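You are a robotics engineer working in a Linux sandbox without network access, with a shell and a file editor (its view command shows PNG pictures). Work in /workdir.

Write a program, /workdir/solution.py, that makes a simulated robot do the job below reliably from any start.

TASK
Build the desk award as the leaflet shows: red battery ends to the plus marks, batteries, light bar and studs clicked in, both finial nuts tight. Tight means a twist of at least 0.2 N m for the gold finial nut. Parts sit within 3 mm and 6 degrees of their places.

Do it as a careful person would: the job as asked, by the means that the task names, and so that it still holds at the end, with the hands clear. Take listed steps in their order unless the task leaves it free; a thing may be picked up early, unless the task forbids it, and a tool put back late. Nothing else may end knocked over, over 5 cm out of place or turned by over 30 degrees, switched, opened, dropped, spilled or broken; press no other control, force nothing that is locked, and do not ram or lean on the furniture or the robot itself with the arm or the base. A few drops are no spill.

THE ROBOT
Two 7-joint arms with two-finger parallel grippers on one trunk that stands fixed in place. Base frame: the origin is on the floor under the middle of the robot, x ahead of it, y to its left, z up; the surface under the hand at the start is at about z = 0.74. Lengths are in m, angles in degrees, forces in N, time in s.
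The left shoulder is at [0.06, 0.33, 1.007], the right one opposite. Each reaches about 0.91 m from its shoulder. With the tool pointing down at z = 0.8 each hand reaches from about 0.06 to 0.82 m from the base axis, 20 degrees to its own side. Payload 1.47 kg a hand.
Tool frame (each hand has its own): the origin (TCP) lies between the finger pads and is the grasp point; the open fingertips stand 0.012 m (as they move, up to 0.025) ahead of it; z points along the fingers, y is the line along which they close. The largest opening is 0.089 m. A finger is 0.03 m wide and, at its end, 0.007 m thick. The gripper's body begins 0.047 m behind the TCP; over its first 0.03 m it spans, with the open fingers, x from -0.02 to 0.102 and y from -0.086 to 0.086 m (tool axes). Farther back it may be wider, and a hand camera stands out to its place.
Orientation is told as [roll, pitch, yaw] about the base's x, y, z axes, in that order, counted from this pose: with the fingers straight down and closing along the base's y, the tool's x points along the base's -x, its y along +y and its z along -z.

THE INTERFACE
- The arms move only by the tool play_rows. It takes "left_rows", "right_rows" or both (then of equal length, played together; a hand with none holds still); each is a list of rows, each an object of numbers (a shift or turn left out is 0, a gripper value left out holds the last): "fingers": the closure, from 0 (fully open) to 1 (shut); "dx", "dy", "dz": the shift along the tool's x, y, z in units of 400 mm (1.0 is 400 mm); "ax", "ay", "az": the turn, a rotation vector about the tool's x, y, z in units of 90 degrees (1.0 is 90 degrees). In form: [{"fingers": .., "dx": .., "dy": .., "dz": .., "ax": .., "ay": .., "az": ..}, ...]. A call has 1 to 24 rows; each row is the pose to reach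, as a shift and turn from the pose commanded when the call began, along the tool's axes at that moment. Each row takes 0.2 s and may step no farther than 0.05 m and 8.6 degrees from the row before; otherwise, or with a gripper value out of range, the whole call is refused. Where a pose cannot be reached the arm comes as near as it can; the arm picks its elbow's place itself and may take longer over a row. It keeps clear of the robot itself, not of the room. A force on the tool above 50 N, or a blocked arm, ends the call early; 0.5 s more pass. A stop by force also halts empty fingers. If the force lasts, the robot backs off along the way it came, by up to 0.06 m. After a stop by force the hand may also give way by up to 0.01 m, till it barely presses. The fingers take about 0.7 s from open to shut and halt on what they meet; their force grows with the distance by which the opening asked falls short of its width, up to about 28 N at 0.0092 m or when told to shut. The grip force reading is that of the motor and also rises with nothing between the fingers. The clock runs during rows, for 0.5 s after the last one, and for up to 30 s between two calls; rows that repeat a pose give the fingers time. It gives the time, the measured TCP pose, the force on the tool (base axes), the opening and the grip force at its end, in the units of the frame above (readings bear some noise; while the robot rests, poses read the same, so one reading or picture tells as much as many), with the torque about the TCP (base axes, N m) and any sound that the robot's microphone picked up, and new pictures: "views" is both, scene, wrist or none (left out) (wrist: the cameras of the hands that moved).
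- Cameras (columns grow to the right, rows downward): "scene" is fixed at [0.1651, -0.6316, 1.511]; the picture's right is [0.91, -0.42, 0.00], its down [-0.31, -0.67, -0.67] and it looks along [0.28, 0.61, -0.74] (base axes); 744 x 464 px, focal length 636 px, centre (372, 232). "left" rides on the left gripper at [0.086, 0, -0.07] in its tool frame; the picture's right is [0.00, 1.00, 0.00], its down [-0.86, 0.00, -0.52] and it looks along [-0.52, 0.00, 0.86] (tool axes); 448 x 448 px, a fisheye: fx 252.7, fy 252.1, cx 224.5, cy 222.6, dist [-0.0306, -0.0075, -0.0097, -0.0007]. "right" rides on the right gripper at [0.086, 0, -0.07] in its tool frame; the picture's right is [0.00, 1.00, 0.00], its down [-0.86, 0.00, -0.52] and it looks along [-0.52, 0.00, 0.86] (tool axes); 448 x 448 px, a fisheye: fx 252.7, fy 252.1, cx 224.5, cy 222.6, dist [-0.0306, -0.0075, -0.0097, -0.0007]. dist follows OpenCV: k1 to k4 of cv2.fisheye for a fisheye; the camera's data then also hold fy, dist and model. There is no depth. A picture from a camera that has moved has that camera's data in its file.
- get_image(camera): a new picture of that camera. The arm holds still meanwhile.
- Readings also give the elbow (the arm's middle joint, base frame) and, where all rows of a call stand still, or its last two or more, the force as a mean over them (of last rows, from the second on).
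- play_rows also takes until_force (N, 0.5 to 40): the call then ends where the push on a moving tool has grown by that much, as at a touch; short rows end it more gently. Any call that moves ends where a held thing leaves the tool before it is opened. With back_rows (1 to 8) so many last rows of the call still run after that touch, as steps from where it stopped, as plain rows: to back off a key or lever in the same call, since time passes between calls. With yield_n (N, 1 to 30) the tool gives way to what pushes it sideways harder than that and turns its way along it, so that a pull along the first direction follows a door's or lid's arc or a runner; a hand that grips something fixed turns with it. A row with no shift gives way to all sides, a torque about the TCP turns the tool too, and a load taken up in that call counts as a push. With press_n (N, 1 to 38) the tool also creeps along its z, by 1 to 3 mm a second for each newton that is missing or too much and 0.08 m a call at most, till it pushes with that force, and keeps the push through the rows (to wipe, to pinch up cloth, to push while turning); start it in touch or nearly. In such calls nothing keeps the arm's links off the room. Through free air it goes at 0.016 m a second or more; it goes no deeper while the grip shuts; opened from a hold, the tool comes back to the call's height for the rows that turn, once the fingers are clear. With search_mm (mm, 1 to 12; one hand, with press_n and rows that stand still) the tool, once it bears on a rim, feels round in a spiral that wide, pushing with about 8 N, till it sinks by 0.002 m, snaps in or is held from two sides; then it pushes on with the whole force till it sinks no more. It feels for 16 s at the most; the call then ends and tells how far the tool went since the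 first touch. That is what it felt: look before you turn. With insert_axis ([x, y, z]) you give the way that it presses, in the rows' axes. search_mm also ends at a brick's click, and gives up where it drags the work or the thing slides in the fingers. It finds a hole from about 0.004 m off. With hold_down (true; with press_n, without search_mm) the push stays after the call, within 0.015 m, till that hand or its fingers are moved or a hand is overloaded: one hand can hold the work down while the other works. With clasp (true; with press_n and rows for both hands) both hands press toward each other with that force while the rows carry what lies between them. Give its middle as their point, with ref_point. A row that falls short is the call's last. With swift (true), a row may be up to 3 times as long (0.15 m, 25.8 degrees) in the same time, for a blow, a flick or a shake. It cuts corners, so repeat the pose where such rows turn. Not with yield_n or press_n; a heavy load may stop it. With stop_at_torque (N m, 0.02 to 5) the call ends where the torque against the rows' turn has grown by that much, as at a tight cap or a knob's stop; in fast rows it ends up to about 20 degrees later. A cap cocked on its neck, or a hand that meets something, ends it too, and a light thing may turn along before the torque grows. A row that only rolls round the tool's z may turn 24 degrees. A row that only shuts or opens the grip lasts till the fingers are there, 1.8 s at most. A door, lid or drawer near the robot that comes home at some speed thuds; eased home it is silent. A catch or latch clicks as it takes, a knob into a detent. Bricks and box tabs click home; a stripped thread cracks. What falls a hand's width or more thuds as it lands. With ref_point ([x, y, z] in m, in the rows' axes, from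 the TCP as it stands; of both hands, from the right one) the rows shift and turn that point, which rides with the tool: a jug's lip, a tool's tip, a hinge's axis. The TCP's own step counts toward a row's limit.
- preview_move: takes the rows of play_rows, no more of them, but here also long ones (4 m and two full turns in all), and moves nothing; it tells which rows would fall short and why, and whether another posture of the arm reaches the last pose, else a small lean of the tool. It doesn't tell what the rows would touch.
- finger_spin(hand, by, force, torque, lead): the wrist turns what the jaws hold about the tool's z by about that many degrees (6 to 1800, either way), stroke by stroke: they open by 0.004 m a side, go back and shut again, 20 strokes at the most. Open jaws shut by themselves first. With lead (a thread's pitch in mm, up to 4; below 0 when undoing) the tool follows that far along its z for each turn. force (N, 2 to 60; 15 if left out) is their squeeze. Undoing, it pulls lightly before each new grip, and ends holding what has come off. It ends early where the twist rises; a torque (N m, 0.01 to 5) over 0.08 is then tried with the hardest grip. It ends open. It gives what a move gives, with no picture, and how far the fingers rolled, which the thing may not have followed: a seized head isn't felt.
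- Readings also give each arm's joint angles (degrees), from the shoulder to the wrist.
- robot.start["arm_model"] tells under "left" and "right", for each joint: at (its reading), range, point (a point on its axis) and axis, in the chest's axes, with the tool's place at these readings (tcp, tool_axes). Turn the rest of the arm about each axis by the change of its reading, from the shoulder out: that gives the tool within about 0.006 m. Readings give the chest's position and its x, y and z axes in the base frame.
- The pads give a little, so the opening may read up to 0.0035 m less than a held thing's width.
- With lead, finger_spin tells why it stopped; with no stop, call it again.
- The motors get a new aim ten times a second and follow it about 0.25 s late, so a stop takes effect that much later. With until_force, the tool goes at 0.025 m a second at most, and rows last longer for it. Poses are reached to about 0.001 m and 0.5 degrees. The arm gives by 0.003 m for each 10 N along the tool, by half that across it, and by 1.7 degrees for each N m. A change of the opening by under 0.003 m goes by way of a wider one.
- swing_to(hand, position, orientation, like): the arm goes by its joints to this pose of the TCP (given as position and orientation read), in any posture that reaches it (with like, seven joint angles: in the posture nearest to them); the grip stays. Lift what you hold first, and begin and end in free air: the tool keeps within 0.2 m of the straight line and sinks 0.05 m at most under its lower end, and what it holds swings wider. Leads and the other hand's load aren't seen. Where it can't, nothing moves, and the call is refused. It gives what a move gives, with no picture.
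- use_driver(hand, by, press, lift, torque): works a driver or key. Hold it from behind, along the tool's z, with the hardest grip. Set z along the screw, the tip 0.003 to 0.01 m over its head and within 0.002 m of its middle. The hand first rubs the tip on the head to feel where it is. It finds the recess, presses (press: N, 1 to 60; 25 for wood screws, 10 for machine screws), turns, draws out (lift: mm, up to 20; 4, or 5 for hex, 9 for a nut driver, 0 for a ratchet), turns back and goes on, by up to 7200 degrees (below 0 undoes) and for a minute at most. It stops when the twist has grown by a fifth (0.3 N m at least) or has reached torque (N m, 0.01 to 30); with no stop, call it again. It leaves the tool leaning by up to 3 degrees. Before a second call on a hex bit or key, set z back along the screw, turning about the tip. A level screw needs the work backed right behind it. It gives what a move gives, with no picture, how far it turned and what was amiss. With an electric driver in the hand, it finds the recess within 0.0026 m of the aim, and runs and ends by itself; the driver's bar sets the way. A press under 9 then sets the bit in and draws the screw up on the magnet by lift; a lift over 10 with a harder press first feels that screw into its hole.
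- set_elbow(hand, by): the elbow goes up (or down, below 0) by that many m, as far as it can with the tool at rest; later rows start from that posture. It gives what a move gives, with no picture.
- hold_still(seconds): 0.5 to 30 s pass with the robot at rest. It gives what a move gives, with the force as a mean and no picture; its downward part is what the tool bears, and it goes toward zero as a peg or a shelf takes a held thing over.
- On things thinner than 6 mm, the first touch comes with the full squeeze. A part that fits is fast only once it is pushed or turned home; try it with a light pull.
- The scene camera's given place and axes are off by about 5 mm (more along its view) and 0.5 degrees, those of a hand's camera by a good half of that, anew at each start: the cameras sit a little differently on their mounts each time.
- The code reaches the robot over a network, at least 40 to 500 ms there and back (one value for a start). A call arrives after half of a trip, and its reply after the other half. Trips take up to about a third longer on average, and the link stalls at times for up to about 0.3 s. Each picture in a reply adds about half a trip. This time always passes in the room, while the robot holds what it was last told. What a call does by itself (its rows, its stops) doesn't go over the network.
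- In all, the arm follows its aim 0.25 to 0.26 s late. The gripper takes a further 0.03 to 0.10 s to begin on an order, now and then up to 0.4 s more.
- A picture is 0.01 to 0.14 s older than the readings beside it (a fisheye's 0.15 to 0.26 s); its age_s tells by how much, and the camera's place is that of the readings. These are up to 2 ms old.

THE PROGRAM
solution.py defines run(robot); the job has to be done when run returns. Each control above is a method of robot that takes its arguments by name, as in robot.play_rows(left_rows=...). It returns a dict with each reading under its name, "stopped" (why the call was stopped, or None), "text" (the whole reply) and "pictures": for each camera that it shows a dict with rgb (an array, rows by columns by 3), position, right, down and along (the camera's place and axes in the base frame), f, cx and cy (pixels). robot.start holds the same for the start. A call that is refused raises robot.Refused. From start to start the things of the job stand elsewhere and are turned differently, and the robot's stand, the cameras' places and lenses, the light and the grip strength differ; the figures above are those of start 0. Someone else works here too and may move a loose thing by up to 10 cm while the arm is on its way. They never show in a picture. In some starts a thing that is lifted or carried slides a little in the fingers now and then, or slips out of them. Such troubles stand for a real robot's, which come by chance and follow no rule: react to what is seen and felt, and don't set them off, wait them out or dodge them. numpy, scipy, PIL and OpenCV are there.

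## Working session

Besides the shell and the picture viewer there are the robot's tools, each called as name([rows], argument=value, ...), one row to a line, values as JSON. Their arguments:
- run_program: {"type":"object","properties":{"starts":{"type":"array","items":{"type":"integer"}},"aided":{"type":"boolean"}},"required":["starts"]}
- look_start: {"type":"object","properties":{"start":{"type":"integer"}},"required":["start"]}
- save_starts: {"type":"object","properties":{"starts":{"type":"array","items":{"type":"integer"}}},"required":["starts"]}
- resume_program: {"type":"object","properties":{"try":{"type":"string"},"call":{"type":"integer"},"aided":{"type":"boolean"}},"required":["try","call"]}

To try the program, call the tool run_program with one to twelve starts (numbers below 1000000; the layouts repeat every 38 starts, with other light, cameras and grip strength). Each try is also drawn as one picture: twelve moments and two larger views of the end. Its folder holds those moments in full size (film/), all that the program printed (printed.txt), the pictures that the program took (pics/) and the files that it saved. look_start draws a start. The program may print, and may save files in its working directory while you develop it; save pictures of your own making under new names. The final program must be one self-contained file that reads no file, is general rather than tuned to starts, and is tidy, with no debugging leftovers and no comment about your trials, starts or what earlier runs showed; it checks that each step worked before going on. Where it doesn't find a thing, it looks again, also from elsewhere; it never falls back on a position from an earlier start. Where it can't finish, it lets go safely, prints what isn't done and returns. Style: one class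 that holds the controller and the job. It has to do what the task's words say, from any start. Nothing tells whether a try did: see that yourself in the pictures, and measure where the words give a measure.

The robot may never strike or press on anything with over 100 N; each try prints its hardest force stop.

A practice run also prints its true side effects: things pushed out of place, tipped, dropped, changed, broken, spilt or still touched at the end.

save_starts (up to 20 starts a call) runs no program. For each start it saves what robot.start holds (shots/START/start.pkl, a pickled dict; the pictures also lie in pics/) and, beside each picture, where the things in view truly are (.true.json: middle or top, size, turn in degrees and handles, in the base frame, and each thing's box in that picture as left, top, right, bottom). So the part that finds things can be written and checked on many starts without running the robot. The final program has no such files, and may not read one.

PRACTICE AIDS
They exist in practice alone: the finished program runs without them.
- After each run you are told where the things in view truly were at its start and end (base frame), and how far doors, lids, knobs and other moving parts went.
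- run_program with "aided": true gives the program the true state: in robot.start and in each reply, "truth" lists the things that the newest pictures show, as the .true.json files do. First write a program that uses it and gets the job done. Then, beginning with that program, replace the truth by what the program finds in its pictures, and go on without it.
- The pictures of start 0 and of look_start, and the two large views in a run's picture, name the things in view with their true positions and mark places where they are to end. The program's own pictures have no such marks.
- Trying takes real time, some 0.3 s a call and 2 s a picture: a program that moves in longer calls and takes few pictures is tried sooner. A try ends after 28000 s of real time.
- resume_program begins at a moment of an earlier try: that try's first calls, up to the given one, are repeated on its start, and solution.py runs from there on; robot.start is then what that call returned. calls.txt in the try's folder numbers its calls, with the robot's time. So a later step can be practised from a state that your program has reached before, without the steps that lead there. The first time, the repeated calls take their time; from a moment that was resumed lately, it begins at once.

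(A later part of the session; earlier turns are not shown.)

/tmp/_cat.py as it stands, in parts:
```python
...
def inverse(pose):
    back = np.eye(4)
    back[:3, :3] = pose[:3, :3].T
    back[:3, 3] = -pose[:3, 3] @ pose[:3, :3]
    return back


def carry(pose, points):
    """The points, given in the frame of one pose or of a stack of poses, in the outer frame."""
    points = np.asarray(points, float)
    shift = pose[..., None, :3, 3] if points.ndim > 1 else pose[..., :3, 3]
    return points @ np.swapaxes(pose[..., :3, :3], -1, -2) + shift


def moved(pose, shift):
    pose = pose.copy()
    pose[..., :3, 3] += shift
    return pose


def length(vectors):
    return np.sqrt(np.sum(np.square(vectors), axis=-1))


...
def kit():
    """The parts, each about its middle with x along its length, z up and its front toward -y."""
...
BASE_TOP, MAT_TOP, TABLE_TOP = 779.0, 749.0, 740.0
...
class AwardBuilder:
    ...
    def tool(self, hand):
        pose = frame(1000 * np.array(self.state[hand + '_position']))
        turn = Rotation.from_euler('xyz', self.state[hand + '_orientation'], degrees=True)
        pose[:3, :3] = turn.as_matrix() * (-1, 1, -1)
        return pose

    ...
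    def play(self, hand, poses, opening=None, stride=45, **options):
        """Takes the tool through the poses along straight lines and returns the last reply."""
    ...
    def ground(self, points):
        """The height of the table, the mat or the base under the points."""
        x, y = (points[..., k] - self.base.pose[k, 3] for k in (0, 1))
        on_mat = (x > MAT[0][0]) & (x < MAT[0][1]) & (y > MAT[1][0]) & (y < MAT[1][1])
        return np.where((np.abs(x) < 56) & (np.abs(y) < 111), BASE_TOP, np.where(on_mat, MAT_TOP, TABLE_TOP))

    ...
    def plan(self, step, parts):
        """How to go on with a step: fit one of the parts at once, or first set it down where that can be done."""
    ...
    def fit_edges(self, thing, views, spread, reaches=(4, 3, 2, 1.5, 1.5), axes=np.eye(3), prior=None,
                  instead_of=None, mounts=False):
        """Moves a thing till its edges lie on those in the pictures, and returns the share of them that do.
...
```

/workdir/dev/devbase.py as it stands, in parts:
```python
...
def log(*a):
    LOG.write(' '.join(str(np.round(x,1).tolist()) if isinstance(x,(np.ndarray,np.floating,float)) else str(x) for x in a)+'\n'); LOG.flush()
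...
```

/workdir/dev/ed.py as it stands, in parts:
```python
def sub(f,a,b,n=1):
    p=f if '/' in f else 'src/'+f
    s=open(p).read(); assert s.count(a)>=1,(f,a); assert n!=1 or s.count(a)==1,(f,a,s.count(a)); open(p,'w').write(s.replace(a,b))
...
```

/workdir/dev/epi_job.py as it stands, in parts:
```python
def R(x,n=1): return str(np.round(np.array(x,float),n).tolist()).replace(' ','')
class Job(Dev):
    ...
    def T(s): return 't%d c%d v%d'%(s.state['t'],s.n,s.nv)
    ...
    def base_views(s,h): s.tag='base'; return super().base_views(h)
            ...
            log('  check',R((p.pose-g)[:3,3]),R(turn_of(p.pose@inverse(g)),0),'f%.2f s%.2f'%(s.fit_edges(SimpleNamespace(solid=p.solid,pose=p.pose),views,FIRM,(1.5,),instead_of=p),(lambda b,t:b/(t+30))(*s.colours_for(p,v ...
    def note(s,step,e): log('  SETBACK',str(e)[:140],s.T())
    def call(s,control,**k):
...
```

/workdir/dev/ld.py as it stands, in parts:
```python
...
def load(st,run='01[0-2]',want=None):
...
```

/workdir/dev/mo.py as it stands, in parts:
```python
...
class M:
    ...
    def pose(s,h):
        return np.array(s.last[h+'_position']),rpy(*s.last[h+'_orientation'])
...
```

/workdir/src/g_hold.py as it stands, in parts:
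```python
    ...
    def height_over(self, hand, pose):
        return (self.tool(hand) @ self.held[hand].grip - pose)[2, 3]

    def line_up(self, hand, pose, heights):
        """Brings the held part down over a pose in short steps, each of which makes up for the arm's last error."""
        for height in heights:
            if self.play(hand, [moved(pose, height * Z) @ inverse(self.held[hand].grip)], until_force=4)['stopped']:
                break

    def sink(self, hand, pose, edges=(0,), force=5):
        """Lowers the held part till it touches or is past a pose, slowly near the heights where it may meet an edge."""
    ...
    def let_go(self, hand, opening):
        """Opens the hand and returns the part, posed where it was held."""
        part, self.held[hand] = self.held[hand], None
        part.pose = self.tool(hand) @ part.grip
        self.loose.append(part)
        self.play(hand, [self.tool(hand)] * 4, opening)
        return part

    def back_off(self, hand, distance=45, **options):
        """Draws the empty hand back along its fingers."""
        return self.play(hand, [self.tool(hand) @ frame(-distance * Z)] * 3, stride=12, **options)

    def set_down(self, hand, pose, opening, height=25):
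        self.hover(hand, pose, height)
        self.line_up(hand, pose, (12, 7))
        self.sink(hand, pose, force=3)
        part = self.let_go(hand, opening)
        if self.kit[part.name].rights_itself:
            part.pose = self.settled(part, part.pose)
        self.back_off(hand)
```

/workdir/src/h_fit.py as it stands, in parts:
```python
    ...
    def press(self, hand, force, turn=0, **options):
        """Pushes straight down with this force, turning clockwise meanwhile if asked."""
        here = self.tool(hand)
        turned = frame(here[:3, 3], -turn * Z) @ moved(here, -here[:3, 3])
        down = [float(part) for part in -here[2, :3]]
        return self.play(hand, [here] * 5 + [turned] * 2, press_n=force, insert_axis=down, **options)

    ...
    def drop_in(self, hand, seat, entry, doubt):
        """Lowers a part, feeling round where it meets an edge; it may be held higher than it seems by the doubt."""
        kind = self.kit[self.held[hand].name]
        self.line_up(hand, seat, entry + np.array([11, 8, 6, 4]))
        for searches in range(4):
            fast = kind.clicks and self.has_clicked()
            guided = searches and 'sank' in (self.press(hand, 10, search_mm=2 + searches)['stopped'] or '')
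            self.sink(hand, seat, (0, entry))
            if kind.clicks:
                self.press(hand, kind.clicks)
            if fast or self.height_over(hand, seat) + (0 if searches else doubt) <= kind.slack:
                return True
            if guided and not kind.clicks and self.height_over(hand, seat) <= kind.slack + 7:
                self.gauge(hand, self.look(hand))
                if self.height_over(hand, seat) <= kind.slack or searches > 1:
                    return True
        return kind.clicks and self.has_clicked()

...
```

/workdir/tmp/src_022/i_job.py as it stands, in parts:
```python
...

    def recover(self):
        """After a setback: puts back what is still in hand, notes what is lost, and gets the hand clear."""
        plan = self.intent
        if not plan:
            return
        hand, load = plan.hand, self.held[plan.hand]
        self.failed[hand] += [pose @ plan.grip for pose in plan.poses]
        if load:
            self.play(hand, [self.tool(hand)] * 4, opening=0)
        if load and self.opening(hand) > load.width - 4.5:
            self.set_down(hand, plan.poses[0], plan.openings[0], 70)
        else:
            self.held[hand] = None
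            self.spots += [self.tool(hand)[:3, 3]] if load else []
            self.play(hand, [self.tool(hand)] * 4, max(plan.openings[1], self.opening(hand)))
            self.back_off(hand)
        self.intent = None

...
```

```bash
cd /workdir && python - <<'E'
exec(open('dev/ed.py').read())
sub('h_fit.py','''            self.sink(hand, seat, (0, entry))
            if kind.clicks:
                self.press(hand, kind.clicks)
''','''            if length((self.tool(hand) @ load.grip - seat)[:2, 3]) > 7:
                break
            self.sink(hand, seat, (0, entry))
            if kind.clicks and self.height_over(hand, seat) < 8.5:
                self.press(hand, kind.clicks)
''')
sub('h_fit.py','''        kind = self.kit[self.held[hand].name]
        self.line_up(hand, seat, entry + np.array([11, 8, 6, 4]))
''','''        load = self.held[hand]
        kind = self.kit[load.name]
        self.line_up(hand, seat, entry + np.array([11, 8, 6, 4]))
''')
sub('g_hold.py','''        """Opens the hand and returns the part, posed where it was held."""
''','''        """Takes the push off the hand, opens it and returns the part, posed where it was held."""
        for _ in range(3):
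            push = np.array(self.state[hand + '_wrist_force'])
            if length(push) > 3:
                self.play(hand, [moved(self.tool(hand), push * (0.1, 0.1, 0.35))] * 4)
''')
sub('i_job.py','''    def recover(self):
        """After a setback: puts back what is still in hand, notes what is lost, and gets the hand clear."""
''','''    def follow_base(self, hand):
        """Measures the base anew; if the mat has been pushed, all that is on it moves along on the map."""
        base = SimpleNamespace(solid=self.base.solid, pose=self.base.pose)
        self.fit_edges(base, self.base_views(hand), (5, 5, 0.1, 0.01, 0.01, 1), (8, 6, 4, 3, 2, 1.5), instead_of=self.base)
        change = base.pose @ inverse(self.base.pose)
        self.dbg = base.fit, length(carry(base.pose - self.base.pose, base.solid.corners)).max()
        if base.fit > 0.4 and length(carry(base.pose - self.base.pose, base.solid.corners)).max() > 2:
            for thing in [part for part in self.loose if self.ground(part.pose[:3, 3]) > TABLE_TOP] + self.placed + [self.base]:
                thing.pose = change @ thing.pose

    def recover(self):
        """After a setback: puts back what is still in hand, notes what is lost, and gets the hand clear."""
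''')
sub('i_job.py','''        self.failed[hand] += [pose @ plan.grip for pose in plan.poses]
''','''        at_base = length((self.tool(hand) - self.base.pose)[:2, 3]) < 130
        self.failed[hand] += [pose @ plan.grip for pose in plan.poses]
''')
sub('i_job.py','''            self.back_off(hand)
        self.intent = None
''','''            self.back_off(hand)
        self.intent = None
        if at_base:
            self.follow_base(hand)
''')
sub('dev/epi_job.py',"    def note(s,step,e):","""    def follow_base(s,h): s.tag='base'; super().follow_base(h); log('  base',R(s.dbg,2),s.T())
    def let_go(s,h,o):
        n=s.n; f=s.state[h+'_wrist_force']; p=super().let_go(h,o)
        if s.n>n+1: log('  eased',s.n-n-1,R(f,0),R(s.state[h+'_wrist_force'],0))
        return p
    def note(s,step,e):""")
E
time dev/par.sh dev/t_plan2.py 38 76 | grep -v "^[0-9]* L[0-9]* [0-9]*s$" | cut -c1-200 | grep "NONE\|fit \|offer"
```

```text
48 L10 | rest battery r 13[24,14] | offer light bar r 6[0,45] | take 3[45,0] | rest nut r 8[10,29] 7s
50 L12 | rest battery r 11[0,0] | rest battery r 9[9,14] | rest name panel l 22[28,29] | offer name panel r 8[0,45] | take 3[45,0] 7s
56 L18 | offer beam r 14[17,45] | take 3[45,0] | offer beam r 7[0,45] | take 3[45,0] 3s
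66 L28 | rest stud r 13[9,40] | offer light bar l 8[0,45] | take 3[45,0] 5s
43 L5 | offer light bar l 7[0,45] | take 3[45,0] | rest nut r 6[14,14] 4s
45 L7 | rest battery r 10[0,0] | offer light bar r 6[0,45] | take 3[45,0] 6s
61 L23 | offer rail l 6[0,45] | take 3[45,0] 4s
real	2m2.169s
user	3m36.436s
sys	0m2.761s
```

```bash
cd /workdir && wc -l src/*.py && cat dev/mk.sh && grep -n "dbg" src/*.py && ls runs 2>/dev/null | tail -3; ls
```

```text
  392 src/a_geom.py
  179 src/a_pict.py
  141 src/b_motion.py
  296 src/c_plan.py
   79 src/d_look.py
   74 src/e_see.py
  217 src/f_find.py
  163 src/g_hold.py
  160 src/h_fit.py
   94 src/i_job.py
    4 src/z_run.py
 1799 total
#!/bin/bash
# mk.sh [epilogue]  -> solution.py
cd /workdir
if [ -z "$1" ]; then cat src/[a-z]_*.py > solution.py
else (echo "import os; os.environ['OMP_NUM_THREADS']=os.environ['OPENBLAS_NUM_THREADS']='1'"; cat src/[a-y]_*.py dev/devbase.py dev/epi_$1.py; [ -n "$2" ] && echo "ONLY=$2") > solution.py; fi
python -m py_compile solution.py && wc -l solution.py
src/i_job.py:32:        self.dbg = base.fit, length(carry(base.pose - self.base.pose, base.solid.corners)).max()
023_start257
023_start259
023_start260
__pycache__
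dev
pics
runs
shots
solution.py
src
start0
tmp
```

```bash
cd /workdir && cat src/i_job.py src/z_run.py && cat dev/epi_job.py
```

```text
    # ------------------------------------------------------------ the job

    def survey(self):
        """Finds the base, learns from it how the cameras sit on the hands, and finds the parts."""
        views = [view for hand in HANDS for view in self.survey_views(hand)]
        self.cast = {hand: mat_tint([view for view in views if view.hand == hand]) for hand in HANDS}
        if self.find_base(views) < 0.3:
            self.base.pose = None
            raise RuntimeError('the base is not to be seen')
        views += [view for hand in HANDS[::-1] for view in self.base_views(hand)]
        self.fit_edges(self.base, views, (10, 10, 0.1, 0.01, 0.01, 1), (4, 3, 2, 2, 1.5, 1.5), mounts=True)
        self.gather(views)

    def seek(self, name):
        """Looks for lost parts where they were last known, and all over the bench if none of this kind is left."""
        while self.spots and self.missing():
            self.review(self.views_over(self.spots.pop()))
        self.spots = []
        for hand in HANDS[::SIDE['left' if name in ('cover', 'rail', 'name panel', 'blue panel') else 'right']]:
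            if not any(part.name == name for part in self.loose):
                self.review(self.survey_views(hand))
        for x, y in ((-170, 0), (0, 0), (-130, 300), (-130, -300), (120, 330), (60, -450)):
            if not any(part.name == name for part in self.loose):
                self.review(self.views_over(carry(self.base.pose, (x, y, -30))))

    def follow_base(self, hand):
        """Measures the base anew; if the mat has been pushed, all that is on it moves along on the map."""
        base = SimpleNamespace(solid=self.base.solid, pose=self.base.pose)
        self.fit_edges(base, self.base_views(hand), (5, 5, 0.1, 0.01, 0.01, 1), (8, 6, 4, 3, 2, 1.5), instead_of=self.base)
        change = base.pose @ inverse(self.base.pose)
        self.dbg = base.fit, length(carry(base.pose - self.base.pose, base.solid.corners)).max()
        if base.fit > 0.4 and length(carry(base.pose - self.base.pose, base.solid.corners)).max() > 2:
            for thing in [part for part in self.loose if self.ground(part.pose[:3, 3]) > TABLE_TOP] + self.placed + [self.base]:
                thing.pose = change @ thing.pose

    def recover(self):
        """After a setback: puts back what is still in hand, notes what is lost, and gets the hand clear."""
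        plan = self.intent
        if not plan:
            return
        hand, load = plan.hand, self.held[plan.hand]
        at_base = length((self.tool(hand) - self.base.pose)[:2, 3]) < 130
        self.failed[hand] += [pose @ plan.grip for pose in plan.poses]
        if load:
            self.play(hand, [self.tool(hand)] * 4, opening=0)
        if load and self.opening(hand) > load.width - 4.5:
            self.set_down(hand, plan.poses[0], plan.openings[0], 70)
        else:
            self.held[hand] = None
            self.spots += [self.tool(hand)[:3, 3]] if load else []
            self.play(hand, [self.tool(hand)] * 4, max(plan.openings[1], self.opening(hand)))
            self.back_off(hand)
        self.intent = None
        if at_base:
            self.follow_base(hand)

    def carry_out(self, step):
        """Does one step of the leaflet, trying again after setbacks."""
        self.failed, trouble = {hand: [] for hand in HANDS}, None
        if self.kit[step[0]].clicks:
            self.heard = ''
        for _ in range(12):
            try:
                self.recover()
                plan = self.study(step)
                if plan.stops[1].kind == 'fit' or self.sits(step, plan.part, 3):
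                    return self.fit(step, plan)
                self.pick(plan)
                if plan.stops[1].kind == 'offer':
                    plan = self.hand_over(plan)
                self.set_down(plan.hand, plan.poses[1], plan.openings[1])
                self.intent = None
            except (RuntimeError, self.robot.Refused) as setback:
                trouble = setback
                self.note(step, setback)
        raise RuntimeError(trouble or 'the %s cannot be brought to its place' % step[0])

    def note(self, step, setback):
        print('Setback with the %s: %s' % (step[0], str(setback).split(';')[0]))

    def build(self):
        try:
            self.survey()
            while len(self.placed) < len(STEPS):
                self.carry_out(STEPS[len(self.placed)])
            print('The award is built.' if self.has_clicked() else 'Not done: a part has come unclicked under the others.')
        except (RuntimeError, self.robot.Refused) as trouble:
            print('Stopped: %s. Not done: %s.' % (trouble, ', '.join(step[0] for step in STEPS[len(self.placed):])))
        for tidy_up in [self.recover] + [functools.partial(self.park, hand) for hand in HANDS]:
            try:
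                tidy_up()
            except (RuntimeError, self.robot.Refused) as trouble:
                print('The hands are not both free and at rest: %s' % trouble)


def run(robot):
    AwardBuilder(robot).build()
def R(x,n=1): return str(np.round(np.array(x,float),n).tolist()).replace(' ','')
class Job(Dev):
    def true(s,name,pos):
        c=[t for t in s.truth or [] if tname(t)==name]
        if c:
            t=min(c,key=lambda t:length(1000*np.array(t['centre'])-pos)); return 1000*np.array(t['centre']),t
        return None,None
    def err(s,p,pose=None,axes=np.eye(3)):
        pose=p.pose if pose is None else pose
        c,t=s.true(p.name,pose[:3,3])
        return '' if t is None else 'err%s ty%d,%d'%(R((pose[:3,3]-c)@axes),t['yaw'],t['tilt'])
    def view_of(s,hand,reply):
        s.truth=reply.get('truth'); v=super().view_of(hand,reply)
        pickle.dump(dict(n=v.number,mount=s.mount,cast=s.cast,base=s.base.pose,loose=[(p.name,p.pose) for p in s.loose],placed=[(p.name,p.pose) for p in s.placed],held={h:p and (p.name,p.grip,p.width) for h,p in s.held.items()}),s.wf); s.wf.flush()
        return v
    def T(s): return 't%d c%d v%d'%(s.state['t'],s.n,s.nv)
    def survey_views(s,h): s.tag='survey'; return super().survey_views(h)
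    def base_views(s,h): s.tag='base'; return super().base_views(h)
    def views_over(s,spot): s.tag='over'; log('  over',R(spot,0),s.missing(),s.T()); return super().views_over(spot)
    def close_views(s,*a): s.tag='close'; return super().close_views(*a)
    def gather(s,views):
        n=len(s.loose); super().gather(views)
        for p in s.loose[n:]: log('  found',p.name,R(p.pose[:3,3],0),'y%d t%d s%.2f f%.2f'%(bearing(p.pose[:3,0]),slant(p.pose[:3,2]),p.share,p.fit))
        if s.missing(): log('  MISSING',s.missing())
    def search(s,name,views,old=None,decoy=None):
        f=super().search(name,views,old,decoy)
        if old: log('  re',name,*(('d'+R((f.pose-old.pose)[:3,3]),'y%d t%d s%.2f f%.2f'%(bearing(f.pose[:3,0]),slant(f.pose[:3,2]),f.share,f.fit),s.err(f)) if f else ('LOST',R(old.pose[:3,3],0))),'v%d'%s.nv)
        return f
    def carry_out(s,step): log('STEP',step[0],step[1][1],s.T(),'cpu%d'%time.process_time()); return super().carry_out(step)
    def pick(s,p):
        s.tag='pick'
        log('  plan',p.hand,p.stops[1].kind.replace('rest','relay'),'%.1f'%p.cost,R(p.poses[0][:3,3],0),'>',R(p.poses[1][:3,3],0),'lean',R([slant(-(q@p.grip)[:3,2]) for q in p.poses],0),'head',R([heading_and_lean(q@p.grip)[0] for q in p.poses],0),'grip',R(p.grip[:3,3],0),p.openings)
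        super().pick(p); log('  held w%.1f'%s.opening(p.hand),R((p.part.grip-inverse(p.grip))[:3,3]),s.T())
    def hand_over(s,o):
        s.tag='pass'; t=super().hand_over(o)
        log('  passed w%.1f'%s.opening(t.hand),R((t.part.grip-inverse(t.grip))[:3,3]),'>',R(t.poses[1][:3,3],0),'grip',R(t.grip[:3,3],0),s.T()); return t
    def reach_round(s,p):
        try: return super().reach_round(p)
        finally:
            d=carry(inverse(s.tool(p.hand)),(p.poses[0]@p.grip)[:3,3])
            if length(d)>1: log('  reach short',R(d),'F',R(s.state[p.hand+'_wrist_force'],0),'c%d'%s.n)
    def gauge(s,h,v):
        l=s.held[h]; g=l.grip; super().gauge(h,v); A=v.tool[:3,:3]
        log('  gauge',R([*(l.grip-g)[[0,2],3],turn_of(l.grip@inverse(g))[1]]),s.err(l,v.tool@g,A),'v%d'%v.number)
    def hover(s,*a): s.tag='hover'; super().hover(*a); s.tag='in'
    def sink(s,h,pose,*a,**k):
        super().sink(h,pose,*a,**k); s.seat_=pose
        log('  sink',R((s.tool(h)@s.held[h].grip-pose)[:3,3]),'F',R(s.state[h+'_wrist_force'],0),'c%d'%s.n)
    def press(s,h,f,**k):
        r=super().press(h,f,**k)
        log('  press',f,k or '',R((s.tool(h)@s.held[h].grip-s.seat_)[:3,3]) if s.held[h] else R(s.tool(h)[:3,3]),'F',R(s.state[h+'_wrist_force'],0),'M',R(s.state[h+'_wrist_torque'][:2],2),'c%d'%s.n); return r
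    def check(s,step,p,views,hh):
        try: super().check(step,p,views,hh)
        finally:
            c,t=s.true(p.name,p.pose[:3,3]); g=s.place_of(step,p)
            log('  check',R((p.pose-g)[:3,3]),R(turn_of(p.pose@inverse(g)),0),'f%.2f s%.2f'%(s.fit_edges(SimpleNamespace(solid=p.solid,pose=p.pose),views,FIRM,(1.5,),instead_of=p),(lambda b,t:b/(t+30))(*s.colours_for(p,views[-1]))),'' if t is None else 'TRUE%s y%d t%d'%(R(c-(s.base.pose@frame(step[1]))[:3,3]),t['yaw'],t['tilt']),'v%d'%s.nv)
    def follow_base(s,h): s.tag='base'; super().follow_base(h); log('  base',R(s.dbg,2),s.T())
    def let_go(s,h,o):
        n=s.n; f=s.state[h+'_wrist_force']; p=super().let_go(h,o)
        if s.n>n+1: log('  eased',s.n-n-1,R(f,0),R(s.state[h+'_wrist_force'],0))
        return p
    def note(s,step,e): log('  SETBACK',str(e)[:140],s.T())
    def call(s,control,**k):
        r=AwardBuilder.call(s,control,**k); s.n+=1; st=r['stopped'] or ''
        x=[str(r[a]) if a=='heard' else '%s=%s'%(a[:50],str(r[a])[:150]) for a in r if a in('heard','fingers rolled') or control!='set_elbow' and ('out of reach' in a or 'short' in a)]
        if x or st and 'as was asked' not in st: log('   >>',s.n,st.split(';')[0][-70:],*x,*([R(s.tool(k['hand'])[:3,3]),s.state[k['hand']+'_orientation']] if control=='finger_spin' else []))
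        return r
def run(robot):
    import gc
    if globals().get('ONLY'): STEPS[:]=[STEPS[k] for k in ONLY]
    b=Job(robot); b.wf=open('world.pkl','wb')
    if 'RES' in globals():
        f=open('/workdir/runs/%03d_start%d/world.pkl'%RES[:2],'rb')
        for _ in range(RES[2]+1): w=pickle.load(f)
        b.mount,b.cast,b.base.pose=w['mount'],w['cast'],w['base']
        mk=lambda n,p:SimpleNamespace(name=n,solid=b.kit[n].solid,pose=p)
        b.loose=[mk(*x) for x in w['loose']]; b.placed=[mk(*x) for x in w['placed']]
        b.survey=lambda:None; b.heard='snap'
        if 'UPTO' in globals(): STEPS[UPTO:]=[]
    try:
        if 'EXP' in globals(): exec(open('/workdir/dev/exp_%s.py'%EXP).read(),globals()); experiment(b)
        else: b.build()
    except Exception: log(traceback.format_exc()); raise
    log('END',len(b.placed),b.T(),'cpu%d'%time.process_time())
```

```bash
cd /workdir && dev/mk.sh job && cp -r src tmp/src_024 && cat dev/rep.sh
```

```text
1903 solution.py
#!/bin/bash
# rep.sh run : one-screen report
cd /workdir
for d in $(ls -d runs/$1_start* | sort -t t -k3 -n); do s=${d##*start}; echo "== $s (L$((s%38))) $(tail -1 $d/log.txt | cut -c1-80) | $(grep -v Setback $d/printed.txt | tail -1 | cut -c1-110)"
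awk '/^STEP/{st=$2" "$3} /SETBACK|pop|thud|crack|MISSING|reach.*\(row|relay/{n++; if(n<='${2:-6}') print "   ["st"]" substr($0,1,130)} END{if(n>'${2:-6}') print "   ... "n" in all"}' $d/log.txt; done
```

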